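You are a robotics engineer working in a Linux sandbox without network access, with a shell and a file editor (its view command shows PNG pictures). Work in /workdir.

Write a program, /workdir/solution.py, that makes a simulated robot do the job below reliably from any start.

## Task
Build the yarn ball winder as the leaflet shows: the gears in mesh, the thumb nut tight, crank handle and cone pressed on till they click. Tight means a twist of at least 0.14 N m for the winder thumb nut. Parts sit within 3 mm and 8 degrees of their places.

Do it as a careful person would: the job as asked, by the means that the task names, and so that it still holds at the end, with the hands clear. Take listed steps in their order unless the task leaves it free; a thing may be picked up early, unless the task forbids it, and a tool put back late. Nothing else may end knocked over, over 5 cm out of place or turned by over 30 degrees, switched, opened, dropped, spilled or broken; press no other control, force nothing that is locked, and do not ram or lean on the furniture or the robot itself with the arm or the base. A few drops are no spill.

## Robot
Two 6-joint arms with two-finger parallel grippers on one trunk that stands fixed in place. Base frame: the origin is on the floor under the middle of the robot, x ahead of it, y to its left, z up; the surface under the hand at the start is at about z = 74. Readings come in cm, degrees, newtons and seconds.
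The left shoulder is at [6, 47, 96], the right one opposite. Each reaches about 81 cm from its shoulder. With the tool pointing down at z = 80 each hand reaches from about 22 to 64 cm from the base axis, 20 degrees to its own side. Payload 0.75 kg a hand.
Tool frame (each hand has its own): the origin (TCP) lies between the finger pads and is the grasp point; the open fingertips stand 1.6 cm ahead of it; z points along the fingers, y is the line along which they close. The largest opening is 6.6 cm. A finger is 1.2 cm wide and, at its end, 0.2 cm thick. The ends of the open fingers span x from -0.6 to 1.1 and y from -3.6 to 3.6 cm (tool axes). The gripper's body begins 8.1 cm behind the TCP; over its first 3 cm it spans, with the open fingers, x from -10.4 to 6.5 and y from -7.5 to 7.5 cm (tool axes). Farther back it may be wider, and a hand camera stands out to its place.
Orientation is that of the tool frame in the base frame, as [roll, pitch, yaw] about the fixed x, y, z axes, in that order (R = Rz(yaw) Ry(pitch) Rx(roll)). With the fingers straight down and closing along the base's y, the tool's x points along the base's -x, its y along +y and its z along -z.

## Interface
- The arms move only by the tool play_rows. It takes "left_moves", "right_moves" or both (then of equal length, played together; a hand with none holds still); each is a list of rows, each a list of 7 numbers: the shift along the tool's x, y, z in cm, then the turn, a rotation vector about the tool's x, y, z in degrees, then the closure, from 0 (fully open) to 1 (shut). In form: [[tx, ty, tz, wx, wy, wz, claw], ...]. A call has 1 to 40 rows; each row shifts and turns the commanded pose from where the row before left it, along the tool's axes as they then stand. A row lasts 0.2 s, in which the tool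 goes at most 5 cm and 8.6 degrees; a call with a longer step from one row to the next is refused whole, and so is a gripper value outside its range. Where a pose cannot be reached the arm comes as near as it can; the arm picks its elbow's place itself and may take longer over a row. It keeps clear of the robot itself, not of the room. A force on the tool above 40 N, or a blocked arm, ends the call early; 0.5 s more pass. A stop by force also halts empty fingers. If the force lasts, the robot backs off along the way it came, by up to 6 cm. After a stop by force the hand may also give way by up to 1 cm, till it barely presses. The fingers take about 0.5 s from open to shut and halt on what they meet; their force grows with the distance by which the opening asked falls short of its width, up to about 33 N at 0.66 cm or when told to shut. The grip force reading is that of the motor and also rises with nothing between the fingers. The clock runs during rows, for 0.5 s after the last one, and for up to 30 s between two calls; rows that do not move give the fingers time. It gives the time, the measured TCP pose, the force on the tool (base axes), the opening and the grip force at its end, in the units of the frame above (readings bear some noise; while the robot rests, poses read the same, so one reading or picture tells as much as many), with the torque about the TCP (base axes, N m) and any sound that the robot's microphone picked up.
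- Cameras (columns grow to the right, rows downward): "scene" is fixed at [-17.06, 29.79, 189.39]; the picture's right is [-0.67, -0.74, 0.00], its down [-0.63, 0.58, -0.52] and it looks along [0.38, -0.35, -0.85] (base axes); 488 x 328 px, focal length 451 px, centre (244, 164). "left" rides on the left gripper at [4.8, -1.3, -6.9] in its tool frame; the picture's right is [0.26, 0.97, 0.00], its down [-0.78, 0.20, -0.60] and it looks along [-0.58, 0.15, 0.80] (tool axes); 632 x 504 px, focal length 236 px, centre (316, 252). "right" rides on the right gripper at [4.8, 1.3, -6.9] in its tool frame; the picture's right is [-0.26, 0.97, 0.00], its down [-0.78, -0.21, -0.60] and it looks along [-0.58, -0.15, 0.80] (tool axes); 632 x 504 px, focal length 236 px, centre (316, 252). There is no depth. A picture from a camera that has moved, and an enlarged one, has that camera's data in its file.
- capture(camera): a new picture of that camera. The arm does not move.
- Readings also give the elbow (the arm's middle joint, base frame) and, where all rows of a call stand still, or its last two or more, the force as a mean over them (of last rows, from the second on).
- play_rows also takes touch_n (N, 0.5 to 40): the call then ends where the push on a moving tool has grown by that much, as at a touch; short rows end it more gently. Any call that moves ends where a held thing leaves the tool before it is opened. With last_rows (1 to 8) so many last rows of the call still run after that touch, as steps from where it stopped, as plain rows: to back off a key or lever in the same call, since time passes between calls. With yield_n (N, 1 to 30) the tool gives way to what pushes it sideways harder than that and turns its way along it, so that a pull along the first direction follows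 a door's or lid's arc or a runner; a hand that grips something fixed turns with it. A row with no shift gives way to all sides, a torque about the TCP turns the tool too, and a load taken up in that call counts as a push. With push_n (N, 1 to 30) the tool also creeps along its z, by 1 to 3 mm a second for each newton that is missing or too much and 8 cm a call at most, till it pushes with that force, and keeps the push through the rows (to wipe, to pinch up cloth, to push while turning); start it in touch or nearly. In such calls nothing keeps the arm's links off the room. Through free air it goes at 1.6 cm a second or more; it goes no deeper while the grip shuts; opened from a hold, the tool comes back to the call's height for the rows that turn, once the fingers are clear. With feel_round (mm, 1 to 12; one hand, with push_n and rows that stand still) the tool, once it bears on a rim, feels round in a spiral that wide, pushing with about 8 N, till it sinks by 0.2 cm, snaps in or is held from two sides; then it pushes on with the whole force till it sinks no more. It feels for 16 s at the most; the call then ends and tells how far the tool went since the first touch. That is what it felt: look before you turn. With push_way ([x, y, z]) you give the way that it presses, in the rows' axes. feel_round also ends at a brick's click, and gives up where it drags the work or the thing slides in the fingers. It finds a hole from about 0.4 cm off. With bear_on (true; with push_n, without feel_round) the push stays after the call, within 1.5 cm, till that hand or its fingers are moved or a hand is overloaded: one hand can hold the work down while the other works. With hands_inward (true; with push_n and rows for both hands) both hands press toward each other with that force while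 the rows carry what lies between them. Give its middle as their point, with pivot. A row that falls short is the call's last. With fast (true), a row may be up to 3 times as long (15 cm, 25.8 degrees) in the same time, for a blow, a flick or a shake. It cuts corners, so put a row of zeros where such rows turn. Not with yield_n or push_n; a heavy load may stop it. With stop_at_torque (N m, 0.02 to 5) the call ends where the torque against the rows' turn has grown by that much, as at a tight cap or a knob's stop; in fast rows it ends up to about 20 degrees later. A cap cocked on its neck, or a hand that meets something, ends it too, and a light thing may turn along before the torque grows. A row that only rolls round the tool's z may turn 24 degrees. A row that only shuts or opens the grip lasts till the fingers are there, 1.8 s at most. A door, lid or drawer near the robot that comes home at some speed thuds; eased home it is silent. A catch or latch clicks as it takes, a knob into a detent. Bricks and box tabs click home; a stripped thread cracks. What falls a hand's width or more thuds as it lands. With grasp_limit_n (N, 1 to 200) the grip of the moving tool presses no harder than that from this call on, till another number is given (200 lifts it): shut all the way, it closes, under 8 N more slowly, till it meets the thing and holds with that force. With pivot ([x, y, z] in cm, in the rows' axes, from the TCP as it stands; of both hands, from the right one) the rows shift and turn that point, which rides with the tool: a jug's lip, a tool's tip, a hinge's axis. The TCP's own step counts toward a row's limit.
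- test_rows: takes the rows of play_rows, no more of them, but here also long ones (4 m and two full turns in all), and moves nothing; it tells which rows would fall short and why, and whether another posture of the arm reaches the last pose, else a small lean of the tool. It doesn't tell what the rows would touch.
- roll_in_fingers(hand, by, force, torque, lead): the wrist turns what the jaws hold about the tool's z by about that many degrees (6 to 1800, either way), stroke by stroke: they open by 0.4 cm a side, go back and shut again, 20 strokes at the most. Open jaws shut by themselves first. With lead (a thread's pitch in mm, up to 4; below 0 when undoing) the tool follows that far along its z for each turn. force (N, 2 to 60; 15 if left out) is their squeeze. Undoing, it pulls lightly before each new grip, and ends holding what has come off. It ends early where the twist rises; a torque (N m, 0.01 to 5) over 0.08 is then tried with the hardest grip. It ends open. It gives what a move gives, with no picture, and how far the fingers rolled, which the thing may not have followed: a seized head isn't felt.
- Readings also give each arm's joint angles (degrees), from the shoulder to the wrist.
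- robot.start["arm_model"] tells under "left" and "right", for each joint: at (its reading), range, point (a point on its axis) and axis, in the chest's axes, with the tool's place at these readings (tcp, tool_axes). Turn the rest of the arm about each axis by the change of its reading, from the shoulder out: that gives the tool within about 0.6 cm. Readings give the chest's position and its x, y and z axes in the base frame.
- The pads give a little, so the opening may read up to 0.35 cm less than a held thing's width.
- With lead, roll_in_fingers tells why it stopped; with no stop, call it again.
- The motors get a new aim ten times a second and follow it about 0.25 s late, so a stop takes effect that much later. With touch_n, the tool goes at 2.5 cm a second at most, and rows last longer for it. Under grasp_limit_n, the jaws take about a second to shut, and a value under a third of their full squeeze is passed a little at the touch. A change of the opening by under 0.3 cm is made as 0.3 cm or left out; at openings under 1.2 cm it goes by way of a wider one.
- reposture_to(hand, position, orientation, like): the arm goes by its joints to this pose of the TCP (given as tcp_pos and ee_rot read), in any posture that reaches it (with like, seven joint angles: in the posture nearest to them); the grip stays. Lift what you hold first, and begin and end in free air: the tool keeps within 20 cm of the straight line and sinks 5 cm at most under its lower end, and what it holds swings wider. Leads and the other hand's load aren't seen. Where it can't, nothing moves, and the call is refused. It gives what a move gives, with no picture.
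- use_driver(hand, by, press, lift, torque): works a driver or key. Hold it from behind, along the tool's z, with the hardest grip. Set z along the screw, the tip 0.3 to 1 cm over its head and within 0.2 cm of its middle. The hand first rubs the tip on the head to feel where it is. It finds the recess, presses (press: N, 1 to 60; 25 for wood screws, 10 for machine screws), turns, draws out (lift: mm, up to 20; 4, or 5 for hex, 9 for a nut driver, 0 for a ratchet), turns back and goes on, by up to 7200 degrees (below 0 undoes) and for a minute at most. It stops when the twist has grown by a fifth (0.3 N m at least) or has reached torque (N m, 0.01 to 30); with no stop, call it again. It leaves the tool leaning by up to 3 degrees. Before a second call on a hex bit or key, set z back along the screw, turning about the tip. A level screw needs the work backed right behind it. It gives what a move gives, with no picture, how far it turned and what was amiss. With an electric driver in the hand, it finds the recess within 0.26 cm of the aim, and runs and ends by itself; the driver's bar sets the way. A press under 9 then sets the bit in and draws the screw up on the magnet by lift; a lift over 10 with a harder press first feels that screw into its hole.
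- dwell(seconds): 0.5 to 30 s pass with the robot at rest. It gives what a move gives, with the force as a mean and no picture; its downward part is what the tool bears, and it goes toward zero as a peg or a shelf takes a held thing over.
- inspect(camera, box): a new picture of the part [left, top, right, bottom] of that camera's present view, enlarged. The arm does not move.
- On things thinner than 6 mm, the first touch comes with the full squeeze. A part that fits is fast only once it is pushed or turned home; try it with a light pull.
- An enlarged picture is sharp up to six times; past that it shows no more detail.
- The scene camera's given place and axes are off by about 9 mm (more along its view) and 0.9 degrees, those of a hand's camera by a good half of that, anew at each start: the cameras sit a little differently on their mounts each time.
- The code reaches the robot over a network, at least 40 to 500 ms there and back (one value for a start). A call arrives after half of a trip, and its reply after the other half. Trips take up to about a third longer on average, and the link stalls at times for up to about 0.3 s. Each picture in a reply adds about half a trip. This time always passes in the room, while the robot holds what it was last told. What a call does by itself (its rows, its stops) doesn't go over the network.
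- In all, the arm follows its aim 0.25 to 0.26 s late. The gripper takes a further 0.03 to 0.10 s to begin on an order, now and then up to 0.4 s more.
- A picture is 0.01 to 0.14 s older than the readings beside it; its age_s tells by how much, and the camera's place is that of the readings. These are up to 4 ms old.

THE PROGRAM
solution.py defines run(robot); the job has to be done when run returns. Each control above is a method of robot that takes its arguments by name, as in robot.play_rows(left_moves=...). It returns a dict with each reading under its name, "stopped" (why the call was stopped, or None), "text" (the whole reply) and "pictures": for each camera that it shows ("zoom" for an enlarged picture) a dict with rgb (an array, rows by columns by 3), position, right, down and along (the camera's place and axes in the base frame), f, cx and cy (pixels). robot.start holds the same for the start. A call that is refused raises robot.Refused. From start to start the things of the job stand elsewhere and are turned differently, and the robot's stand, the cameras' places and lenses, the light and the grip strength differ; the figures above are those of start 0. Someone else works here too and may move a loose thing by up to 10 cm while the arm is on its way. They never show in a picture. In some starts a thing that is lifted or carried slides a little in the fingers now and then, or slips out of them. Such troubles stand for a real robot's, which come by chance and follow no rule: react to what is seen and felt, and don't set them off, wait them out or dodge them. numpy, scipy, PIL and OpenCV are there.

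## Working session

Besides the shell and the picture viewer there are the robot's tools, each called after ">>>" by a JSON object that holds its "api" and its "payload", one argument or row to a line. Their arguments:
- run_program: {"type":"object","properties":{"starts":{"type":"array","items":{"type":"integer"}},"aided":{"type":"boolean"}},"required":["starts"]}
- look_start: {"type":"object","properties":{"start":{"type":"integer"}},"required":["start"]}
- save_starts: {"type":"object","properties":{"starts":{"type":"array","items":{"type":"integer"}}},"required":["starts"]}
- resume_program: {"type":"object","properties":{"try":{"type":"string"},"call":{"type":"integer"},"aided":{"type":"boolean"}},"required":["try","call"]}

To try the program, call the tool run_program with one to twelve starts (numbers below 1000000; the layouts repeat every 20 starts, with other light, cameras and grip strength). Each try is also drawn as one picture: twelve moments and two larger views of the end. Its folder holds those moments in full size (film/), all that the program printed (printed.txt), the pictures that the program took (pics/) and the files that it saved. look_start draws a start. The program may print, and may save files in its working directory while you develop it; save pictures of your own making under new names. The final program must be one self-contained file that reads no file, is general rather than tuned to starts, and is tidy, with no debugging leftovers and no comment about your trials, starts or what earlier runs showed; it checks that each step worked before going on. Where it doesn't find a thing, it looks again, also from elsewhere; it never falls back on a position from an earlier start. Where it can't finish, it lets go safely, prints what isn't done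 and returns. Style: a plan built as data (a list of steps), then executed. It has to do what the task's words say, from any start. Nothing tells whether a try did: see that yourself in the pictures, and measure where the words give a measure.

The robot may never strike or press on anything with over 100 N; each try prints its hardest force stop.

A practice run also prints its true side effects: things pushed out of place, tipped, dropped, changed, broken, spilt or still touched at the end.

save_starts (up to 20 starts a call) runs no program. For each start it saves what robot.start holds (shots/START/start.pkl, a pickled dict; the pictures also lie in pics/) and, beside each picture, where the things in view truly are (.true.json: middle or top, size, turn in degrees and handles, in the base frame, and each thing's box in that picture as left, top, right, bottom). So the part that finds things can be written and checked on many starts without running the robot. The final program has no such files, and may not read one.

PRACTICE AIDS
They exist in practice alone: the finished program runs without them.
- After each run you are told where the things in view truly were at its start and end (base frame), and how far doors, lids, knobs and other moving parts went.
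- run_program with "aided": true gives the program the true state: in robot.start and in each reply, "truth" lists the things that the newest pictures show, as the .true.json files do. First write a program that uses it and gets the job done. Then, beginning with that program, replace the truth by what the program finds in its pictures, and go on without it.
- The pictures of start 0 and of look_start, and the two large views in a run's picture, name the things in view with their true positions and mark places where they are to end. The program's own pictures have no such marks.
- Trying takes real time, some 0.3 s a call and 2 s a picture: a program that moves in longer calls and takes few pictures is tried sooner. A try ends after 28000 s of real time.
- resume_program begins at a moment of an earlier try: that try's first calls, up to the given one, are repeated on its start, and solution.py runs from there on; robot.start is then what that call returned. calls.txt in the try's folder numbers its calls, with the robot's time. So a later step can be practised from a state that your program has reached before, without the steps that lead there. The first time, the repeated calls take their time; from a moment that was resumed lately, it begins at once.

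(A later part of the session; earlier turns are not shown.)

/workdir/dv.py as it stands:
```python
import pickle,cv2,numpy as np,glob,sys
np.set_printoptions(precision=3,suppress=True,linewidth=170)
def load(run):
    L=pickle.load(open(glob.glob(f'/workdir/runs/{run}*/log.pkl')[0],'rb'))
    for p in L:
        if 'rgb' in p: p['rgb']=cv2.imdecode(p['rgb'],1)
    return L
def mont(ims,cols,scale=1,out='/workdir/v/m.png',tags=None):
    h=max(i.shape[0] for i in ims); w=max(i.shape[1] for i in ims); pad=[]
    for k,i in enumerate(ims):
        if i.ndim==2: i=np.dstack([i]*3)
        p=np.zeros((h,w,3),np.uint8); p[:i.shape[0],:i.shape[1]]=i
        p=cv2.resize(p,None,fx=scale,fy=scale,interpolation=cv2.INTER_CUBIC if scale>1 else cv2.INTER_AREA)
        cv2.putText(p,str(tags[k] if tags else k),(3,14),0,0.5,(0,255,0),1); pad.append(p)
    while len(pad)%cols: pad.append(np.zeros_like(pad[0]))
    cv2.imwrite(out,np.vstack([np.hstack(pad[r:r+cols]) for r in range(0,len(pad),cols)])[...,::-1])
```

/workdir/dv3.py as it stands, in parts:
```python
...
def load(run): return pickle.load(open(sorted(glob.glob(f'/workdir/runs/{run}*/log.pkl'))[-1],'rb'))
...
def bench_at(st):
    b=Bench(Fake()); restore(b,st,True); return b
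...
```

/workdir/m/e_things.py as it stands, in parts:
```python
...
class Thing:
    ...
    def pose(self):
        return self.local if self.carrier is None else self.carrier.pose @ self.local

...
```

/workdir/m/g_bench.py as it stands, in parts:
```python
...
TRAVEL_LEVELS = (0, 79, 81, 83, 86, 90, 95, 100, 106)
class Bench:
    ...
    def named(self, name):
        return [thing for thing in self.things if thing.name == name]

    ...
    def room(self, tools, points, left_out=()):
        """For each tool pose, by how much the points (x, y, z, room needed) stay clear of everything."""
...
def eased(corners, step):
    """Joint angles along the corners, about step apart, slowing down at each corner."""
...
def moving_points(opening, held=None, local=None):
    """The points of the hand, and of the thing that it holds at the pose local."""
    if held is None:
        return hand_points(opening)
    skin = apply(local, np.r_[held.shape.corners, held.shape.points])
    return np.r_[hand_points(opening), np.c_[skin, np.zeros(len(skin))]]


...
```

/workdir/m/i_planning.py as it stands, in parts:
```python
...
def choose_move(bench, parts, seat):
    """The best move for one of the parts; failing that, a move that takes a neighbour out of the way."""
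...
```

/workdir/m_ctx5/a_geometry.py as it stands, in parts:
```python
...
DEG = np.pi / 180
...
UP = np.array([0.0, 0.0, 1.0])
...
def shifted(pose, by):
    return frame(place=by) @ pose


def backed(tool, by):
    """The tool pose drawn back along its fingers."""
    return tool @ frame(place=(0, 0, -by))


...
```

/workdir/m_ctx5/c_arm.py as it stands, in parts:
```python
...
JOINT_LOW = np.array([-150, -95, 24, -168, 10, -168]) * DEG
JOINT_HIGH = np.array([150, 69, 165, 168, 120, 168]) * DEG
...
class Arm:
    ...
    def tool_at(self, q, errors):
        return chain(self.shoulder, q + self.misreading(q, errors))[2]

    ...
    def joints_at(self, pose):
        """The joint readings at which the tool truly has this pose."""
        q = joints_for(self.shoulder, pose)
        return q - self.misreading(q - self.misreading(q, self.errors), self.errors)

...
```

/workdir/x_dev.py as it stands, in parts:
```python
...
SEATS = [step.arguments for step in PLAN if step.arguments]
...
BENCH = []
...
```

```bash
cd /workdir && cat m/h_looking.py; cat t33.py; cat mkres.py; cat nt.sh; ./nt.sh 028_start32 crank cone | tail -50
```

```text
# ---------------------------------------------------------------- looking

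OVERVIEWS = {"right": [((27, -36, 106), 15, 0), ((41, -38, 106), 15, 12), ((44, -18, 106), 15, 28),
                       ((38, -12, 104), 20, 8), ((26, -10, 106), 15, 0)],
             "left": [((27, 16, 106), -15, 0), ((41, 16, 106), -15, 14)]}
SECOND_VIEWS = {"right": [((30, -46, 101), 0, 0), ((48, -40, 101), 0, 20), ((48, -24, 101), 40, 25),
                          ((34, -24, 101), -20, 0), ((42, -4, 101), 50, 25)],
                "left": [((46, 18, 101), -30, 28), ((40, 2, 101), -50, 25), ((28, 4, 101), -30, 0)]}
WANTED = ((LARGE_GEAR, 1), (HOLDER, 1), (GUIDE, 1), (SMALL_GEAR, 1), (CONE, 1), (SPACER, 2), (NUT, 1), (CRANK, 1))
CONVINCING, PLAUSIBLE = 0.72, 0.6


def enlarged(arm, box):
    return arm.robot.inspect(camera=arm.side, box=[int(edge) for edge in box])["pictures"]["zoom"]


def look(arm, points):
    """A view that is enlarged as far as it can be and still show the points."""
    size = arm.picture_size
    local = apply(invert(arm.pose @ arm.mount(arm.errors)), points)
    pixels = np.clip(local[:, :2] / np.maximum(local[:, 2:], 1) * arm.focal + size / 2, 0, size)
    span = size * np.clip(((np.ptp(pixels, axis=0) + 24) / size).max(), 0.25, 1)
    corner = np.clip((pixels.min(0) + pixels.max(0) - span) / 2, 0, size - span)
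    return View(arm, enlarged(arm, np.r_[corner, corner + span].round()))


def surroundings(thing, margin):
    """The corners of a box that reaches margin beyond the thing, sideways."""
    corners = apply(thing.pose, thing.shape.corners)
    return np.concatenate([corners + [x, y, 0] for x in (-margin, margin) for y in (-margin, margin)])


def overview(arm):
    """All that the camera sees beyond the fingers, put together from two enlarged halves."""
    width, height = arm.picture_size
    halves = [enlarged(arm, (left, 0, left + width / 2, height / 2)) for left in (0, width / 2)]
    left, right = [np.asarray(half["rgb"], float) for half in halves]
    right *= np.median((left[:, -1] + 1) / (right[:, 0] + 1), axis=0)
    return View(arm, {**halves[0], "rgb": np.hstack([left, right]).clip(0, 255).astype(np.uint8)})


def sweep(bench, stations, fingers=None):
    """Overviews from all the stations. If given, fingers collects close views of each hand's fingertips."""
    views = []
    for arm in bench.arms:
        for number, station in enumerate(stations[arm.side]):
            bench.travel(arm, hand_pose(*station))
            if arm.claw:
                arm.grip(FULL_OPENING)
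            views.append(overview(arm))
            if fingers is not None and number < 3:
                fingers[arm].append(View(arm, enlarged(arm, np.r_[0.25 * arm.picture_size, 0.75 * arm.picture_size])))
    return views


def vantages(bench, arm, point, distance):
    """Reachable, clear hand poses from which the camera sees the point at that distance, past the fingers."""
    mount = arm.mount(arm.errors)
    aim = apply(mount, unit(np.array([0, -0.45, 1])) * distance)
    poses = np.array([hand_pose(point, heading, tilt) @ frame(place=-aim)
                      for heading in range(-180, 180, 20) for tilt in (0, 12, 24, 36, 48, -12, -24, -36)])
    poses = poses[joint_room(joints_for(arm.shoulder, poses)) > 6 * DEG]
    return poses[bench.room(poses, hand_points(FULL_OPENING)) > 1] if len(poses) else poses


def varied(arm, poses, count):
    """That many of the poses, in postures as different as may be."""
    if not len(poses):
        return []
    joints, chosen = joints_for(arm.shoulder, poses) * [2, 2, 2, 1, 1, 0.5], []
    apart = np.linalg.norm(joints - np.median(joints, axis=0), axis=1) * -1
    while len(chosen) < min(count, len(poses)):
        chosen.append(apart.argmax())
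        apart = np.linalg.norm(joints[:, None] - joints[chosen], axis=2).min(1)
    return sorted(poses[chosen], key=lambda pose: joints_for(arm.shoulder, pose)[5])


def calibrate_on(bench, marks, views, fingers, reaches):
    for reach in reaches:
        sightings = [sight_mark(view, mark, reach) for view in views for mark in marks]
        calibrate(bench.arms, marks, fingers + [seen for seen in sightings if seen])
        for view in views:
            view.update()
    bench.home = bench.base.pose


def views_of(bench, arm, mark, count):
    """That many views of a landmark in different postures: from close by, or from further off if need be."""
    poses = []
    for distance in (25, 33, 41):
        poses += list(vantages(bench, arm, mark.middle, distance)) if len(poses) < 2 * count else []
    for pose in varied(arm, np.array(poses), count):
        bench.travel(arm, pose)
        yield look(arm, surroundings(mark, 1))


def find_things(bench, views, enough, disturbed=True):
    """Adds what is still missing and shows in the views with enough merit; returns whether all is there then."""
    for kind, count in WANTED:
        finds = candidates(bench, views, kind, disturbed)
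        while len(bench.named(kind.name)) < count and (find := next(finds, None)):
            thing = Thing(kind, settled(kind, find.pose))
            known, in_vain = [sum(other.kind is kind and np.linalg.norm(thing.middle - other.middle) < 1.5
                                  for other in others) for others in (bench.things, bench.mirages)]
            if find.merit - 0.05 * in_vain > enough and not known:
                note("found", thing, find.merit, thing.middle, tilt_of(thing.pose) / DEG)
                bench.things.append(thing)
    return all(len(bench.named(kind.name)) == count for kind, count in WANTED)


def candidates(bench, views, kind, disturbed):
    """What may be of the kind: first where and how it is to be expected, then however it may have fallen."""
    screens, families = bench.things, [attitudes(kind, rest) for rest in kind.rests]
    table, floor = ground(bench.edge), ground(bench.edge, screens)
    if kind is HOLDER:
        yield from detect(views, FULL_HOLDER, families, screens, table)
    for holder in bench.named(HOLDER.name) if kind is GUIDE else ():
        yield Find(holder.pose @ GUIDE_IN_HOLDER, 0.1 + merit_of(views, kind, holder.pose @ GUIDE_IN_HOLDER, screens))
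    tops = [apply(bench.base.pose, (x, 0, DECK)) for x in (-9, 0, 9)]
    disguised = kind.colour == BASE.colour
    yield from detect(views, kind, families if disturbed else families[:1], screens, table, tops * disguised)
    tops += [apply(gear.pose, (x, 0, 1)) for gear in bench.named(LARGE_GEAR.name) for x in (-4, 4)]
    yield from detect(views, kind, families, screens, floor, tops, 5)
    if kind.grips and disturbed:
        yield from detect(views, kind, [slants(kind)], screens, floor, tops * disguised, 2)


def seek_missing(bench):
    """Seeks what is missing: first around the place where a part was lost, then all over the table."""
    arm, lost, views = bench.arm, bench.lost, []
    bench.floor, bench.lost = HIGH_FLOOR, None
    try:
        for pose in varied(arm, vantages(bench, arm, lost.middle, 30), 2) if lost else ():
            bench.travel(arm, pose)
            arm.grip(FULL_OPENING)
            views.append(look(arm, surroundings(lost, 11)))
        for stations in (OVERVIEWS, SECOND_VIEWS):
            if find_things(bench, views, CONVINCING):
                return
            views += sweep(bench, stations)
        find_things(bench, views, PLAUSIBLE)
    finally:
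        bench.floor = LOW_FLOOR


def survey(bench):
    """Finds the base, calibrates both arms on it and on the guide's holder, and finds all the parts."""
    right, left = bench.arms
    for arm in bench.arms:
        arm.anchor()
    del bench.things[1:]
    close_views = {arm: [] for arm in bench.arms}
    views = sweep(bench, OVERVIEWS, close_views)
    fingers = [sight_fingers(close_views.pop(arm)) for arm in bench.arms]
    pose = find_base(views)
    if pose is None:
        views += sweep(bench, SECOND_VIEWS)
        pose = find_base(views)
    if pose is None:
        raise Setback("the base is nowhere to be seen")
    bench.base = Thing(BASE, pose)
    calibrate_on(bench, [bench.base], views, fingers, (5, 1.5))
    bench.edge = table_edge(views, bench.things, bench.base.middle[0] - 7)
    leaflet = find_leaflet(max(views, key=lambda view: view.camera[0, 2]))
    bench.things += [bench.base] + ([] if leaflet is None else [Thing(LEAFLET, leaflet)])
    finds = detect(views, FULL_HOLDER, [attitudes(HOLDER, frame())], bench.things, ground(bench.edge))
    holders = [Thing(FULL_HOLDER, find.pose) for find in finds[:1]]
    for arm, mark, count in [(left, holder, 4) for holder in holders] + [(left, bench.base, 3), (right, bench.base, 6)]:
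        views += views_of(bench, arm, mark, count)
    calibrate_on(bench, [bench.base] + holders, views, fingers, (3, 1, 0.4))
    note("edge", float(bench.edge), len(holders))
    if not find_things(bench, views, PLAUSIBLE, disturbed=False):
        find_things(bench, views + sweep(bench, SECOND_VIEWS), PLAUSIBLE)
    bench.floor = LOW_FLOOR
from dv3 import *
import dv3,re
VERBOSE[0]=False
def lost_state(run,i):
    L=load(run); b=bench_at(L['views'][i]['state']); BENCH[:]=[b]; b.robot.calls=0; return L,b
if __name__=='__main__':
  for f in sorted(glob.glob('runs/02[46]*/notes.txt')):
    run=f.split('/')[1]; L=None
    for line in open(f):
        m=re.match(r'c\d+ v(\d+) loose thumb nut s([\d.]+)',line)
        if not m: continue
        L=L or load(run); i=int(m[1]); b,v=view_at(L,i); BENCH[:]=[b]; b.robot.calls=0
        part=b.named('thumb nut')[0]; sc=[]
        for flip in (0,1):
            poses=[p@twist(np.r_[0,0,0,np.pi*flip,0,0],part.shape.middle) for p in spun(NUT,part.pose)]
            st=search(v,part.shape,poses,1.0,b.others(part))[:3]
            sc.append(best_fit([v],NUT,st,rest_weight(NUT,part.pose,.4),b.others(part)).score if st else 0)
        print(run,i,m[2],np.round(sc,2),end=' | ')
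    print()
# usage: mkres.py run mark -> x_state.py
import sys,pickle,glob,zlib,base64
d=sorted(glob.glob(f'/workdir/runs/{sys.argv[1]}*/log.pkl'))[-1]; L=pickle.load(open(d,'rb'))
if len(sys.argv)<3: print({k:v[0] for k,v in L['states'].items()}); sys.exit()
m=sys.argv[2]
calls,state=(L['views'][int(m[1:])]['call'],L['views'][int(m[1:])]['state']) if m[0]=='v' else L['states'][m]
open('x_state.py','w').write("\nRESUME = %r\n"%base64.b64encode(zlib.compress(pickle.dumps(dict(calls=calls,state=state,lens=L['lens'])))).decode())
print(d.split('/')[-2],'call',calls)
#!/bin/bash
# nt.sh run from to  -> notes of a stretch
grep -v " gear \(large\|small\)\| base base" /workdir/runs/$1*/notes.txt | sed -n "/STEP $2/,/STEP ${3:-zzz}/p" | sed 's/  */ /g;s/\[ /[/g;s/ \]/]/g' | cut -c1-${4:-130}
c316 v114 STEP crank handle pressed on to the large gear's pin
c316 v114 move crank handle right take table 9 5 4.11 3.22 [59.55 -22.96 74.91] [55.62 -45.72 74.79] 87
c321 v115 loose crank handle s0.65 n78 d[-0.34 0.15 -0.17] [-0.2 -0.4 0.4]
c323 v116 loose crank handle s0.60 n78 d[-0. -0.01 0.03] [-0.2 -0.4 0.1]
c325 v116 arrive [-0.03 -0.06 -0.05]
c326 v116 grip 1.71 1.92
c328 v117 held crank handle s0.59 n43 d[0.01 -0.11 0.14] [0.7 0.4 0.3]
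c328 v117 move crank handle right held table 10 6 3.88 3.00 [59.39 -22.98 76.53] [55.62 -45.72 74.79] 87
c330 v118 held crank handle s0.59 n43 d[-0.01 -0. 0.01] [-0. 0.3 -0.4]
c332 v118 down [-0. 0.03 -0.14] [0.14 -0.23 0.02]
c336 v119 loose crank handle s0.62 n78 d[0.15 0.09 -0.29] [-0.4 -1.1 -0.2]
c336 v119 move crank handle right take table 36 52 1.99 3.22 [53.65 -44.4 74.62] [53.5 -44.5 74.] 0
c340 v120 loose crank handle s0.61 n69 d[-0.12 0.16 0.23] [0.5 1.2 0.]
c342 v121 loose crank handle s0.55 n67 d[-0.1 0.07 0.01] [0.4 -0.1 -0.3]
c343 v121 arrive [-0.07 -0.06 -0.]
c344 v121 grip 1.74 1.92
c346 v122 held crank handle s0.43 n36 d[0.07 -0.05 -0.01] [-0.2 -0.2 0.2]
c346 v122 move crank handle right held table 35 52 1.22 3.00 [53.45 -44.26 76.46] [53.5 -44.5 74.] 0
c349 v123 held crank handle s0.61 n37 d[0.04 0.09 -0.2] [-0.7 0.3 0.2]
c351 v123 down [0.04 -0.04 -0.03] [-0.11 -0.17 0.2]
c355 v124 loose crank handle s0.68 n69 d[-0. -0.09 0.07] [0.3 -0.1 -0.]
c355 v124 move crank handle right take seat 0 0 0.17 3.22 [53.5 -44.59 76.52] [44.16 -29.87 78.11] 0
c355 v124 SETBACK the right hand has no clear way
c357 v124 move crank handle right take seat 0 0 0.17 3.22 [53.5 -44.59 76.52] [44.16 -29.87 78.11] 0
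c357 v124 SETBACK the right hand has no clear way
c359 v124 move crank handle right take seat 0 0 0.17 3.22 [53.5 -44.59 76.52] [44.16 -29.87 78.11] 0
c359 v124 SETBACK the right hand has no clear way
c361 v124 move crank handle right take seat 0 0 0.17 3.22 [53.5 -44.59 76.52] [44.16 -29.87 78.11] 0
c361 v124 SETBACK the right hand has no clear way
c363 v124 move crank handle right take seat 0 0 0.17 3.22 [53.5 -44.59 76.52] [44.16 -29.87 78.11] 0
c363 v124 SETBACK the right hand has no clear way
c364 v124 move crank handle right take seat 0 0 0.17 3.22 [53.5 -44.59 76.52] [44.16 -29.87 78.11] 0
c364 v124 SETBACK the right hand has no clear way
c365 v124 move crank handle right take seat 0 0 0.17 3.22 [53.5 -44.59 76.52] [44.16 -29.87 78.11] 0
c365 v124 SETBACK the right hand has no clear way
c366 v124 move crank handle right take seat 0 0 0.17 3.22 [53.5 -44.59 76.52] [44.16 -29.87 78.11] 0
c366 v124 SETBACK the right hand has no clear way
c367 v124 move crank handle right take seat 0 0 0.17 3.22 [53.5 -44.59 76.52] [44.16 -29.87 78.11] 0
c367 v124 SETBACK the right hand has no clear way
c368 v124 move crank handle right take seat 0 0 0.17 3.22 [53.5 -44.59 76.52] [44.16 -29.87 78.11] 0
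c368 v124 SETBACK the right hand has no clear way
```

```bash
cd /workdir && cat dv3.py | head -60; cat > t50.py <<'E'
from t33 import *
L=load('028_start32')
st=L['states']['end'][1]
b=bench_at(st); BENCH[:]=[b]; b.robot.calls=0
arm=b.arms[0]
print('q',arm.joints/DEG,'open',arm.opening)
L2=L['views'][124]; b=bench_at(L2['state']); BENCH[:]=[b]; b.robot.calls=0; arm=b.arms[0]
print('q',arm.joints/DEG,'open',arm.opening, arm.pose)
for t in b.things: print(t.name,t.middle)
part=b.named('crank handle')[0]
mv=choose_move(b,[part],SEATS[5][1])
goal=backed(part.pose@mv.grasp,8)
print(goal, arm.joints_at(goal)/DEG)
pts=moving_points(round(arm.opening,1))
print('ends',b.room(np.array([arm.pose,goal]),pts))
start=arm.pose
for back,level in product((0,8),TRAVEL_LEVELS):
    drawn=backed(start,back); raised=[shifted(p,UP*max(level-p[2,3],0)) for p in (drawn,goal)]
    middle=[np.clip(arm.joints_at(p),JOINT_LOW,JOINT_HIGH) for p in (drawn,*raised)]
    corners=[arm.joints_at(start),*middle,arm.joints_at(goal)]
    tools=np.array([arm.tool_at(q,arm.errors) for q in eased(corners,1.5*DEG)])
    r=b.room(tools,pts); k=r.argmin()
    print(back,level,r.min(),k,len(tools),tools[k,:3,3],tools[k,:3,2],[np.round(c/DEG) for c in corners[2:4]])
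E
python t50.py
```

```text
import glob,pickle,sys,time,copy
exec(''.join(open(f).read() for f in sorted(glob.glob('/workdir/m/[a-w]_*.py')))+open('/workdir/x_dev.py').read())
from dv import mont
def load(run): return pickle.load(open(sorted(glob.glob(f'/workdir/runs/{run}*/log.pkl'))[-1],'rb'))
class Fake:
    class Refused(Exception): pass
    def __init__(s,lens=None):
        s.start=pickle.load(open('/workdir/shots/0/start.pkl','rb'))
def bench_at(st):
    b=Bench(Fake()); restore(b,st,True); return b
def view_at(L,i,bench=None):
    p=L['views'][i]; b=bench or bench_at(p['state']); a=[a for a in b.arms if a.side==p['side']][0]
    a.joints,a.opening=p['joints'],p['opening']
    v=View(a,dict(rgb=cv2.imdecode(p['rgb'],1),f=p['f'],cx=p['cx'],cy=p['cy'])); v.number=i; return b,v
def overlay(v,things,k=1,screens=None):
    img=cv2.resize(v.rgb,None,fx=k,fy=k,interpolation=cv2.INTER_CUBIC)
    for t in things:
        if len(t.shape.points)+len(t.shape.flanks)==0: continue
        for u in v.edges(t.shape,t.pose,[o for o in (things if screens is None else screens) if o is not t])[1]: cv2.circle(img,tuple((((u*k)-.5)*16).astype(int)),14,(0,255,0),-1,cv2.LINE_AA,4)
    cv2.putText(img,str(getattr(v,'number','')),(4,22),0,.7,(255,255,0),2)
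    return img
def show(run,idx,cols=3,scale=.66,later=0,plain=False):
    L=load(run); ims=[]
    for i in idx:
        i%=len(L['views']); st=L['views'][min(i+later,len(L['views'])-1)]['state'] if later<99 else list(L['states'].values())[-1][1]
        b,v=view_at(L,i,bench_at(st)); ims.append(overlay(v,[] if plain else b.things))
    mont(ims,cols,scale)
if __name__=='__main__':
    show(sys.argv[1],eval(sys.argv[2]),*map(eval,sys.argv[3:]))
q [-45.41  -10.329 144.005  69.686  54.861  56.634] open 3.05
q [-19.366  18.668 134.523 111.454  39.184  30.16 ] open 3.05 [[  0.529   0.498   0.687  47.098]
 [  0.295  -0.867   0.401 -48.268]
 [  0.796  -0.01   -0.605  83.533]
 [  0.      0.      0.      1.   ]]
robot's deck [-0.75  0.   82.  ]
base [ 48.592 -23.076  77.432]
leaflet [ 80.243 -24.975  87.26 ]
large gear [ 48.557 -29.291  78.607]
holder [51.409  4.587 75.6  ]
yarn guide [53.075  7.082 79.75 ]
small gear [ 48.613 -20.057  78.945]
cone [ 35.327 -42.729  76.495]
spacer [ 48.553 -29.282  76.407]
thumb nut [ 48.561 -29.298  80.387]
crank handle [ 53.5  -44.5   76.45]
spacer [ 48.608 -20.047  76.445]
[[ -0.132  -0.991   0.     53.526]
 [ -0.991   0.132   0.    -44.302]
 [ -0.      0.     -1.     85.75 ]
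 [  0.      0.      0.      1.   ]] [  2.621  30.612  84.905   3.6    64.546 -82.299]
ends [0.436 2.   ]
0 0 0.300248374138674 6 47 [ 47.714 -47.092  83.891] [ 0.659  0.452 -0.601] [array([-19.,  19., 135., 111.,  39.,  30.]), array([  3.,  31.,  85.,   4.,  65., -82.])]
0 79 0.300248374138674 6 47 [ 47.714 -47.092  83.891] [ 0.659  0.452 -0.601] [array([-19.,  19., 135., 111.,  39.,  30.]), array([  3.,  31.,  85.,   4.,  65., -82.])]
0 81 0.300248374138674 6 47 [ 47.714 -47.092  83.891] [ 0.659  0.452 -0.601] [array([-19.,  19., 135., 111.,  39.,  30.]), array([  3.,  31.,  85.,   4.,  65., -82.])]
0 83 0.300248374138674 6 47 [ 47.714 -47.092  83.891] [ 0.659  0.452 -0.601] [array([-19.,  19., 135., 111.,  39.,  30.]), array([  3.,  31.,  85.,   4.,  65., -82.])]
0 86 0.3001963602404828 12 53 [ 47.741 -47.032  86.271] [ 0.653  0.453 -0.606] [array([-19.,  14., 134., 105.,  38.,  38.]), array([  3.,  30.,  85.,   4.,  65., -82.])]
0 90 0.2384177119659071 21 63 [ 48.523 -45.442  90.529] [ 0.586  0.511 -0.628] [array([-19.,   7., 133.,  94.,  37.,  52.]), array([  3.,  27.,  82.,   4.,  71., -82.])]
0 95 -0.026907388939741872 29 78 [ 48.575 -45.596  95.471] [ 0.574  0.5   -0.649] [array([-19.,  -1., 130.,  81.,  38.,  69.]), array([  3.,  25.,  76.,   4.,  79., -82.])]
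0 100 -0.28044789293377337 36 94 [ 48.638 -45.787 100.397] [ 0.559  0.486 -0.672] [array([-19.,  -7., 125.,  69.,  42.,  85.]), array([  3.,  24.,  68.,   4.,  88., -82.])]
0 106 -0.5815185583445072 42 112 [ 48.622 -46.313 106.385] [ 0.562  0.462 -0.686] [array([-19., -11., 118.,  58.,  48., 100.]), array([  3.,  25.,  55.,   4., 100., -82.])]
8 0 -3.3368372618085345 23 57 [ 43.645 -48.713  88.315] [ 0.552  0.524 -0.649] [array([-30.,   5., 142.,  93.,  44.,  42.]), array([  3.,  31.,  85.,   4.,  65., -82.])]
8 79 -3.3368372618085345 23 57 [ 43.645 -48.713  88.315] [ 0.552  0.524 -0.649] [array([-30.,   5., 142.,  93.,  44.,  42.]), array([  3.,  31.,  85.,   4.,  65., -82.])]
8 81 -3.3368372618085345 23 57 [ 43.645 -48.713  88.315] [ 0.552  0.524 -0.649] [array([-30.,   5., 142.,  93.,  44.,  42.]), array([  3.,  31.,  85.,   4.,  65., -82.])]
8 83 -3.3368372618085345 23 57 [ 43.645 -48.713  88.315] [ 0.552  0.524 -0.649] [array([-30.,   5., 142.,  93.,  44.,  42.]), array([  3.,  31.,  85.,   4.,  65., -82.])]
8 86 -3.3332673142662173 23 60 [ 43.658 -48.704  88.355] [ 0.552  0.525 -0.648] [array([-30.,   5., 142.,  93.,  44.,  42.]), array([  3.,  30.,  85.,   4.,  65., -82.])]
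8 90 -3.396306984587278 28 69 [ 43.659 -48.961  90.374] [ 0.567  0.516 -0.642] [array([-30.,   1., 141.,  89.,  44.,  48.]), array([  3.,  27.,  82.,   4.,  71., -82.])]
8 95 -3.674617338398869 35 82 [ 43.822 -49.093  95.437] [ 0.55   0.505 -0.665] [array([-30.,  -7., 138.,  77.,  46.,  64.]), array([  3.,  25.,  76.,   4.,  79., -82.])]
8 100 -3.9014683375409986 41 98 [ 43.703 -49.525 100.482] [ 0.554  0.483 -0.677] [array([-30., -14., 132.,  67.,  50.,  79.]), array([  3.,  24.,  68.,   4.,  88., -82.])]
8 106 -4.1658121351316115 47 115 [ 43.886 -49.775 106.631] [ 0.542  0.468 -0.698] [array([-30., -18., 124.,  59.,  57.,  92.]), array([  3.,  25.,  55.,   4., 100., -82.])]
```

```bash
cd /workdir && cp -r m m_ctx6 && ./nt.sh 028_start37 crank yarn 150; echo; ./nt.sh 028_start49 crank cone 150
```

```text
c348 v118 STEP crank handle pressed on to the large gear's pin
c348 v118 move crank handle right take table 41 46 2.23 3.22 [37.85 -13.94 74.91] [48.5 -34.5 74.] 0
c353 v119 loose crank handle s0.65 n68 d[-0.15 0.16 0.02] [-0.2 0.1 -0.3]
c355 v120 loose crank handle s0.60 n65 d[-0.03 0.02 0.03] [-0.2 0.1 0.2]
c356 v120 arrive [0.06 0.09 0.06]
c357 v120 grip 1.75 1.92
c359 v121 held crank handle s0.36 n34 d[0.17 -0.1 -0.03] [0.2 0.1 0.3]
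c359 v121 move crank handle right held table 41 46 1.55 3.00 [37.83 -13.9 76.52] [48.5 -34.5 74.] 0
c362 v122 held crank handle s0.58 n32 d[-0.06 0.19 -0.27] [3.1 -0.2 -0.5]
c365 v122 down [0.13 0.09 0.05] [0.24 -0.13 0.04]
c369 v123 loose crank handle s0.70 n67 d[0.3 0.06 0.32] [0.1 -0.1 0.1]
c369 v123 move crank handle right take seat 8 8 0.57 3.22 [48.8 -34.44 76.77] [57.27 -17.71 78.26] 0
c373 v124 loose crank handle s0.62 n66 d[-0.09 0.04 -0.22] [-0.1 -0.3 -0.4]
c375 v125 loose crank handle s0.62 n66 d[-0.01 -0.02 0.08] [0. -0.2 0.2]
c376 v125 arrive [-0.08 0.02 -0.06]
c377 v125 grip 1.61 1.92
c379 v126 held crank handle s0.62 n53 d[-0.03 0.06 0.11] [-0.6 -0.5 -0.2]
c379 v126 move crank handle right held seat 8 8 0.44 2.90 [48.55 -34.36 78.28] [57.27 -17.71 78.26] 0
c381 v127 held crank handle s0.67 n55 d[-0.07 0.01 0.11] [0.5 -0.8 -0.]
c382 v128 miss [0.14 -0.29 0.37] [-0.64 0.71 -0.25]
c385 v129 held crank handle s0.64 n55 d[-0.02 -0. 0.03] [-0. -0.2 -0.]
c386 v130 miss [0.08 -0.04 -0.09] [0.07 0.06 0.29]
c387 v130 lined [0.02 0.04 2.64]
c389 v131 held crank handle s0.63 n53 d[0. -0.01 -0.01] [-0.7 1.4 -0.1]
c390 v132 lower 1.55 [-0.08 -0.03 1.46] [-0.57 1.15 -0.06] [0.2 0.3 4.6]
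c392 v133 held crank handle s0.61 n51 d[-0.02 -0.04 0.03] [-0.6 1.9 -0.7]
c393 v134 lower -0.08 [-0.04 -0.01 0.86] [-0.89 1.95 -0.18] [7.9 5.1 6.3]
c393 v134 SETBACK the crank handle does not slide on
c396 v134 move crank handle right held table 7 10 0.92 2.90 [57.26 -17.72 84.88] [53.5 -34.5 74.] 0
c398 v135 held crank handle s0.62 n51 d[0.04 0.01 0.05] [1.4 -2.7 -0.]
c400 v135 down [0.34 0.09 0.33] [-0.03 -0.56 -0.21]
c404 v136 loose crank handle s0.61 n66 d[0.38 0.16 0.08] [0.1 -0.2 0.]
c404 v136 move crank handle right take seat 8 8 0.54 3.22 [53.88 -34.34 76.53] [57.24 -17.75 78.21] 0
c408 v137 loose crank handle s0.57 n65 d[0.01 -0.02 0.01] [-0.1 -0.3 -0.5]
c410 v138 loose crank handle s0.60 n65 d[-0.07 -0. 0.12] [-0.1 -0.2 -0.5]
c413 v138 arrive [-0.09 0.04 -0.12]
c414 v138 grip 1.61 1.92
c416 v139 held crank handle s0.63 n50 d[-0.05 0.03 0.11] [-1. -0.2 -0.1]
c416 v139 move crank handle right held seat 8 8 0.41 2.90 [53.78 -34.22 78.52] [57.24 -17.75 78.21] 0
c418 v140 held crank handle s0.60 n50 d[-0. -0. 0.] [0.1 -0. -0.]
c419 v141 miss [0.13 -0. 0.27] [-0.35 -0.14 0.03]
c421 v141 lined [0.05 0.02 2.53]
c423 v142 held crank handle s0.61 n48 d[-0.01 -0.01 -0.01] [-0.6 1.6 0.]
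c424 v143 lower 1.55 [0.12 0.1 2.27] [-0.47 1.23 0.18] [-1.7 -1.5 7.4]
c426 v144 held crank handle s0.56 n50 d[-0.07 -0.01 0.04] [0.2 -1. -0.2]
c427 v145 miss [-0.21 -0.16 -0.01] [-0.06 -0.42 -0.08]
c430 v145 lined [-0.03 -0.21 2.29]
c432 v146 held crank handle s0.59 n48 d[0.04 0.01 -0.01] [-0.8 2.5 -0.3]
c433 v147 lower 1.55 [-0.04 0.01 1.76] [-1.05 2.18 -0.37] [-11.8 -7.3 1.8]
c435 v148 held crank handle s0.54 n47 d[-0.09 -0.02 0.05] [-2.2 5.8 -0.7]
c436 v149 lower -0.08 [-0.03 0.01 1.44] [-1.72 4.61 -0.36] [9.5 7.3 3.2]
c436 v149 SETBACK the crank handle does not slide on
c439 v149 move crank handle right held table 12 17 0.99 2.90 [57.14 -17.26 86.04] [53.5 -34.5 74.] 0
c441 v150 held crank handle s0.62 n48 d[0. -0.01 -0.01] [-5. -2.4 -0.7]
c443 v150 down [0.29 0.05 0.28] [0.21 -0.35 0.31]
c447 v151 loose crank handle s0.56 n66 d[0.26 -0.04 0.01] [-0. -0. -0.]
c447 v151 move crank handle right take seat 8 8 0.55 3.22 [53.76 -34.54 76.46] [57.06 -17.32 78.19] 0
c451 v152 loose crank handle s0.65 n66 d[-0.03 0.04 0.15] [0. -0.4 0.1]
c453 v153 loose crank handle s0.64 n66 d[0. -0.03 0.05] [-0.1 -0.2 -0.2]
c454 v153 arrive [0.06 0. 0.02]
c455 v153 grip 1.66 1.92
c457 v154 held crank handle s0.67 n56 d[0.04 0. 0.15] [0.7 -0.5 0.3]
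c457 v154 move crank handle right held seat 8 7 0.44 3.00 [53.57 -34.61 78.49] [57.06 -17.32 78.19] 0
c459 v155 held crank handle s0.65 n57 d[-0.01 -0. -0.04] [0.1 -0.8 -0.1]
c460 v156 miss [-0.03 -0.04 0.13] [-0.33 0.74 0.18]
c463 v156 lined [-0.02 -0.18 2.49]
c465 v157 held crank handle s0.63 n56 d[-0.04 -0.04 0.1] [-3.2 6.4 -1.3]
c466 v158 lower 1.55 [0.05 -0.18 2.34] [-3.05 5.73 -1.24] [0.4 -0.4 6.9]
c468 v159 held crank handle s0.64 n56 d[0. 0. 0.] [0.2 -0.2 0.1]
c469 v160 miss [-0.11 0.14 -0.39] [2.8 -5.94 0.99]
c472 v161 held crank handle s0.69 n56 d[0.03 0. -0.04] [0.1 0.2 0.1]
c473 v162 miss [0.07 -0.04 0.2] [0.04 -0.36 -0.22]
c476 v162 lined [0.15 0.04 2.66]
c478 v163 held crank handle s0.62 n56 d[-0.04 -0. 0.05] [-0.2 -0.3 -0.]
c479 v164 lower 1.55 [-0.07 -0.02 1.56] [-0.38 -0.58 -0.05] [0.1 -0.8 3.]
c481 v165 held crank handle s0.66 n52 d[0.04 -0.01 -0.05] [-1.2 1.9 0.1]
c482 v166 lower -0.08 [0. -0.02 0.1] [-1.08 1.54 0.08] [-15.2 -8.4 4.4]
c487 v168 over crank handle s0.66 n65 d[-0.03 -0.01 0.07] [0.1 -0.5 0.] 0.19
c490 v170 over crank handle s0.53 n64 d[-0.02 -0.01 0.01] [-0. -0. -0.] 0.13
c495 v170 push 8 [0.26 0.16 -0.04] None
c496 v170 push 12 [0.3 0.19 -0.07] None
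c497 v170 push 15 [0.29 0.24 -0.09] None
c498 v170 push 18 [0.3 0.29 -0.11] None
c499 v170 push 21 [0.32 0.34 -0.2] snap None
c504 v172 over crank handle s0.50 n63 d[0. 0. -0.09] [0. 0.3 -0.] 0.03
c504 v172 STEP cone pressed on to the small gear
c504 v172 move cone right take table 51 52 2.68 4.72 [35.46 -23.15 76.49] [43.5 -37. 74.] 0
c508 v173 loose cone s0.79 n137 d[0.16 0.01 0.11] [-0.2 -0. -0.]
c510 v174 loose cone s0.80 n125 d[-0.02 -0.03 -0.02] [-0.4 -0. 0.2]
c511 v174 arrive [0. 0.04 0.06]
c512 v174 grip 3.29 3.42
c514 v175 held cone s0.75 n82 d[0.09 0.06 -0.03] [-0. -0.1 0.1]
c514 v175 move cone right held table 50 52 1.77 4.60 [35.64 -23.15 78.3] [43.5 -37. 74.] 0
c517 v176 held cone s0.74 n82 d[0.03 -0.05 0.09] [0.5 0.2 0.1]
c519 v176 down [0.11 0.18 0.24] [0.59 0.02 -0.56]
c523 v177 loose cone s0.65 n132 d[0.13 0.21 0.19] [-0.2 -0.1 -0.]
c523 v177 move cone right take seat 8 8 0.69 4.72 [43.63 -36.79 78.64] [53.01 -9.61 79.19] 0
c523 v177 SETBACK the right hand has no clear way
c525 v177 move cone right take seat 8 8 0.69 4.72 [43.63 -36.79 78.64] [53.01 -9.61 79.19] 0
c529 v178 loose cone s0.74 n137 d[-0.06 0.03 0.] [0.2 -0.1 0.4]
c531 v179 loose cone s0.71 n139 d[0.02 -0.01 -0.03] [0. -0. 0.1]
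c532 v179 arrive [-0.01 -0.1 0.04]
c533 v179 grip 3.45 3.42
c535 v180 held cone s0.76 n126 d[-0.05 -0. 0.] [-0.2 0.2 -0.]
c535 v180 move cone right held seat 8 8 0.68 4.80 [43.48 -36.71 80.2] [53.01 -9.61 79.19] 0
c537 v181 held cone s0.73 n126 d[0.01 0. -0.02] [0. 0.2 -0.]
c538 v182 miss [0.29 -0.22 0.55] [-0.06 -0.58 -0.49]
c544 v183 held cone s0.73 n126 d[0. 0. -0.] [-0. 0. 0.]
c545 v184 miss [0. -0.11 -0.13] [-0.25 -0.22 -0.2]
c548 v184 lined [0.12 0.1 2.06]
c550 v185 held cone s0.72 n126 d[-0. -0. 0.] [0.1 -0. 0.]
c551 v186 lower 1.20 [-0.06 0.02 1.47] [0.01 -0.01 0.3] [-6.4 -4.9 1.4]
c553 v187 held cone s0.74 n126 d[-0. -0. -0.] [0. -0.1 -0.]
c554 v188 lower 0.00 [-0.06 -0.01 0.24] [0.14 -0.16 0.31] [4.9 5.1 4.2]
c559 v190 over cone s0.71 n139 d[-0.07 0. 0.1] [-0.1 -0.1 0.] 0.30
c562 v192 over cone s0.72 n125 d[-0.04 0.01 0.11] [-0.2 -0.1 -0.] 0.31
c568 v192 push 8 [0.29 0.26 0.3] None
c569 v192 push 12 [0.4 0.34 0.28] None
c570 v192 push 15 [0.53 0.52 0.25] None
c571 v192 push 18 [0.56 0.55 0.25] None
c572 v192 push 21 [0.66 0.64 0.22] snap None
c577 v194 over cone s0.73 n124 d[-0. -0.02 -0.02] [-0.1 -0.2 -0.] 0.18
c577 v194 STEP yarn guide in its slot

c394 v130 STEP crank handle pressed on to the large gear's pin
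c394 v130 move crank handle left take table 43 40 1.92 3.22 [36.34 10.26 74.93] [36. -2. 74.] 0
c399 v131 loose crank handle s0.65 n66 d[-0.2 -0.11 0.09] [2. -3.4 0.6]
c401 v132 loose crank handle s0.61 n59 d[-0.02 0.01 -0.06] [0.2 -0.3 0.2]
c403 v132 arrive [-0.01 0.09 0.09]
c404 v132 grip 1.74 1.92
c406 v133 held crank handle s0.32 n22 d[0.12 0.18 -0.06] [0.1 -0.5 0.6]
c406 v133 move crank handle left held table 48 40 1.19 3.00 [36.17 10.48 75.96] [36. -2. 74.] 0
c408 v134 held crank handle s0.50 n22 d[-0.06 0.01 -0.25] [0.5 0.2 0.1]
c411 v134 down [0.06 -0.14 -0.02] [-0.3 -0.13 0.04]
c415 v135 loose crank handle s0.63 n64 d[0.31 -0.39 -0.11] [-0.4 -0.1 -0.1]
c415 v135 move crank handle right take seat 0 0 0.27 3.22 [36.31 -2.39 76.34] [44.38 -17.33 78.07] 0
c424 v136 loose crank handle s0.51 n61 d[0.12 -0.06 -0.02] [0.3 -0.2 0.6]
c427 v137 loose crank handle s0.14 n64 d[0.05 0.07 0.18] [-0.3 -0.1 -0.4]
c427 v137 SETBACK the crank handle is not where it was
c436 v139 found crank handle 0.78 [37.6 -0.79 74.91] 87.30
c436 v139 move crank handle left take table 41 46 1.91 3.22 [37.6 -0.79 74.91] [36. -2. 74.] 0
c441 v140 loose crank handle s0.75 n77 d[-0.15 0.05 -0.08] [0.1 -0.3 -0.2]
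c443 v141 loose crank handle s0.75 n77 d[-0.04 0.01 0.02] [-0.1 0.1 -0.1]
c444 v141 arrive [-0.04 -0.04 -0.06]
c445 v141 grip 1.74 1.92
c447 v142 held crank handle s0.78 n59 d[-0.02 -0.02 0.01] [-0.3 0.3 0.3]
c447 v142 move crank handle left held table 41 46 1.12 3.00 [37.12 -0.45 75.9] [36. -2. 74.] 0
c449 v143 held crank handle s0.74 n60 d[-0.02 -0.01 -0.11] [0.3 -0.5 0.1]
c452 v143 down [0.2 -0.2 0.02] [-0.48 0.17 -0.24]
c456 v144 loose crank handle s0.73 n78 d[0.29 -0.45 0.06] [-0.1 -0.7 -0.2]
c456 v144 move crank handle right take seat 1 0 0.26 3.22 [36.29 -2.45 76.51] [44.38 -17.33 78.07] 0
c463 v145 loose crank handle s0.51 n62 d[0.1 -0.07 -0.23] [-0. 0.5 -0.6]
c467 v146 loose crank handle s0.51 n66 d[0.04 0.01 0.11] [0. -0. 0.1]
c470 v146 arrive [0.1 0.03 0.27]
c471 v146 grip 1.70 1.92
c473 v147 held crank handle s0.64 n53 d[-0.09 0.08 0.3] [-1.5 1.1 -0.]
c473 v147 move crank handle right held seat 1 2 0.09 3.00 [36.52 -2.09 78.4] [44.38 -17.33 78.07] 0
c475 v148 held crank handle s0.65 n53 d[0.01 0.01 -0.01] [-0.4 0.2 -0.1]
c476 v149 miss [-0.14 -0.14 0.1] [0.37 -0.14 0.06]
c479 v149 lined [-0.11 -0. 2.5]
c481 v150 held crank handle s0.57 n53 d[0.01 -0.01 -0.05] [0.1 -0.1 -0.]
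c482 v151 lower 1.55 [0.03 0.03 1.36] [-0.07 0.37 -0.24] [-1.3 0.2 4.3]
c484 v152 held crank handle s0.48 n53 d[0.04 -0.07 -0.17] [-0. -0. 0.3]
c485 v153 lower -0.08 [0. -0.03 0.03] [0.26 0.38 0.73] [-1.6 -0.4 8.6]
c490 v155 over crank handle s0.37 n60 d[0.04 -0.02 -0.03] [0.5 0. -0.] 0.09
c493 v157 over crank handle s0.41 n62 d[0.03 -0.03 -0.15] [-0.2 0. -0.] -0.03
c500 v157 push 8 [-0.05 0.38 0.11] None
c501 v157 push 12 [0.02 0.49 0.08] None
c502 v157 push 15 [0.09 0.65 0.07] None
c503 v157 push 18 [0.19 0.8 -0.01] snap None
c508 v159 over crank handle s0.41 n61 d[0. -0.01 0.56] [2.4 0.6 -0.] 0.69
c508 v159 SETBACK the crank handle stands too high
c512 v161 over crank handle s0.51 n27 d[0.02 -0.03 -0.29] [0. -0.2 -0.] -0.17
c514 v163 over crank handle s0.45 n24 d[0.02 -0.03 -0.39] [0.4 0.1 0.] -0.27
c514 v163 STEP cone pressed on to the small gear
```

```bash
cd /workdir && ./nt.sh 028_start33 large small 150; cat ed.py; cat t21.py
```

```text
c131 v53 STEP large gear on the threaded axle
c131 v53 move large gear right take seat 0 0 0.34 4.30 [49.54 -37.05 75.7] [48.26 -18.41 76.92] 0
c135 v54 loose large gear s0.84 n329 d[-0.04 0.07 -0.02] [-0.2 -0.2 -0.1]
c137 v55 loose large gear s0.77 n295 d[0.04 -0.02 0.02] [0. 0. 0.]
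c138 v55 arrive [-0.02 -0.01 0.18]
c139 v55 grip 2.88 3.00
c141 v56 held large gear s0.79 n236 d[-0.02 0.02 0.02] [0.2 -0.1 -0.1]
c141 v56 move large gear right held seat 1 0 0.12 4.20 [49.63 -36.93 77.28] [48.26 -18.41 76.92] 0
c143 v56 SETBACK the right arm stopped in row 9 (right hand): the held thing left the tool; the commanded pose is now the measured one
c154 v58 found large gear 0.86 [49.96 -37. 75.7] 0.00
c154 v58 move large gear right take seat 0 0 0.34 4.30 [49.96 -37. 75.7] [48.26 -18.41 76.92] 0
c158 v59 loose large gear s0.83 n324 d[-0.07 0.05 -0.01] [-0. -0.3 0.]
c160 v60 loose large gear s0.05 n256 d[0.46 -0.14 -0.09] [0. -0.1 -4.7]
c160 v60 SETBACK the large gear is not where it was
c168 v62 found large gear 0.89 [47.79 -42.32 75.7] 0.00
c168 v62 move large gear right take seat 0 0 0.35 4.30 [47.79 -42.32 75.7] [48.26 -18.41 76.92] 0
c172 v63 loose large gear s0.83 n328 d[0.01 0.05 -0.] [-0.1 -0.2 0.1]
c174 v64 loose large gear s0.80 n254 d[-0.02 0.03 0.02] [0. 0. -0.]
c175 v64 arrive [0. -0.02 -0.05]
c176 v64 grip 2.88 3.00
c178 v65 held large gear s0.78 n190 d[-0.03 -0.02 0.01] [0. -0.2 0.1]
c178 v65 move large gear right held seat 1 0 0.13 4.20 [47.5 -42.21 76.71] [48.26 -18.41 76.92] 0
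c180 v66 held large gear s0.73 n190 d[0. 0. 0.01] [0. -0. 0.]
c181 v67 miss [0.26 -0.04 0.15] [0.31 -0.21 0.3]
c182 v67 lined [0.01 0.01 4.36]
c184 v68 held large gear s0.72 n190 d[-0. 0. -0.] [0. 0. 0.]
c185 v69 lower 3.45 [-0.05 -0. 3.33] [0.05 0.25 0.1] [-2.1 -1.5 2.4]
c187 v70 held large gear s0.72 n176 d[-0. -0. 0.] [-0. 0.1 0.3]
c188 v71 lower -0.20 [0.05 0.01 -0.07] [0.1 -0.16 0.57] [4.3 3.4 10.6]
c193 v73 over large gear s0.81 n304 d[0.01 0.03 -0.] [-0. -0.2 0.1] -0.00
c193 v73 STEP small gear on the plain axle, in mesh
def sub(f,a,b):
    f='/workdir/m/'+[x for x in __import__('os').listdir('/workdir/m') if x.startswith(f)][0]
    s=open(f).read(); assert s.count(a)==1,(f,a,s.count(a)); open(f,'w').write(s.replace(a,b))
def between(f,a,b,new):
    f='/workdir/m/'+[x for x in __import__('os').listdir('/workdir/m') if x.startswith(f)][0]
    s=open(f).read(); i=s.index(a); j=s.index(b,i) if b else len(s); open(f,'w').write(s[:i]+new+s[j:])
# offline planning test
args=__import__('sys').argv[1:]; __name__='x'; exec(open('/workdir/dv3.py').read())
W=pickle.load(open('worlds.pkl','rb'))
def world(s,seed=0):
    b=bench_at(W[s]); cr=b.named(CRANK.name)[0]
    for t in(cr,b.named('cone')[0]):
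        t.put(settled(t.kind,t.pose))
    return b
def tell(m):
    p=m.part; sk=abs((p.pose@m.grasp)[:3,1]@p.pose[:3,2])>.2
    return f"{m.arm.side[0].upper()}{'~'*int(sk)+'='*(m.width>4.5)}{lean_of(p.pose@m.grasp):.0f}/{lean_of(m.goal@m.grasp):.0f}"+(f"({m.cost:.1f})" if m.seat else '^' if tilt_of(m.goal)<1 else '_')
def think(b):
    out=[]
    for k in range(4):
        m=clearing_move(b,SEATS)
        if not m: break
        out.append('['+m.part.name[:6]+tell(m)+']'); m.part.put(m.goal)
    for kind,seat in SEATS:
        o=kind.name[:3]+':'
        for k in range(4):
            parts=[p for p in b.loose() if p.kind is kind]
            try: m=choose_move(b,parts,seat)
            except Setback: o+='FAIL'; p=parts[0]; p.put(seated_poses(b,seat)[0]); p.fitted=True; break
            o+=('' if m.part in parts else '{'+m.part.name[:3]+'}')+tell(m); m.part.put(m.goal)
            if m.seat: m.part.fitted=True; break
        else: o+='LOOP'; p=parts[0]; p.put(seated_poses(b,seat)[0]); p.fitted=True
        out.append(o)
    return ' '.join(out)
if args:
  for s in eval(args[0]):
    t0=time.time(); print(s,think(world(s)),f'{time.time()-t0:.0f}s',flush=True)
```

```bash
cd /workdir && python dv3.py 028_start49 "[135,136,137,138,145,146]" 3 0.66 0 True; sed -n '415,430p' runs/028_start49/calls.txt | cut -c1-220; cat runs/028_start49/printed.txt | tail; ls runs/028_start49
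```

```text
415 889.4 s inspect
416 898.5 s play_rows
417 903.5 s play_rows
418 904.7 s play_rows
419 906.1 s play_rows
420 907.5 s play_rows
421 908.9 s play_rows
422 910.4 s play_rows
423 911.5 s play_rows
424 911.6 s inspect
425 913.8 s play_rows
426 914.9 s play_rows
427 915.0 s inspect
428 916.0 s reposture_to
429 919.8 s play_rows
430 928.6 s play_rows
crank handle pressed on to the large gear's pin: the crank handle is not where it was
crank handle pressed on to the large gear's pin: the crank handle stands too high
 LEFT 0 calls 635 views 205 cpu 281 MB 455
calls.txt
film
film.png
log.pkl
notes.txt
pics
printed.txt
solution.py
```

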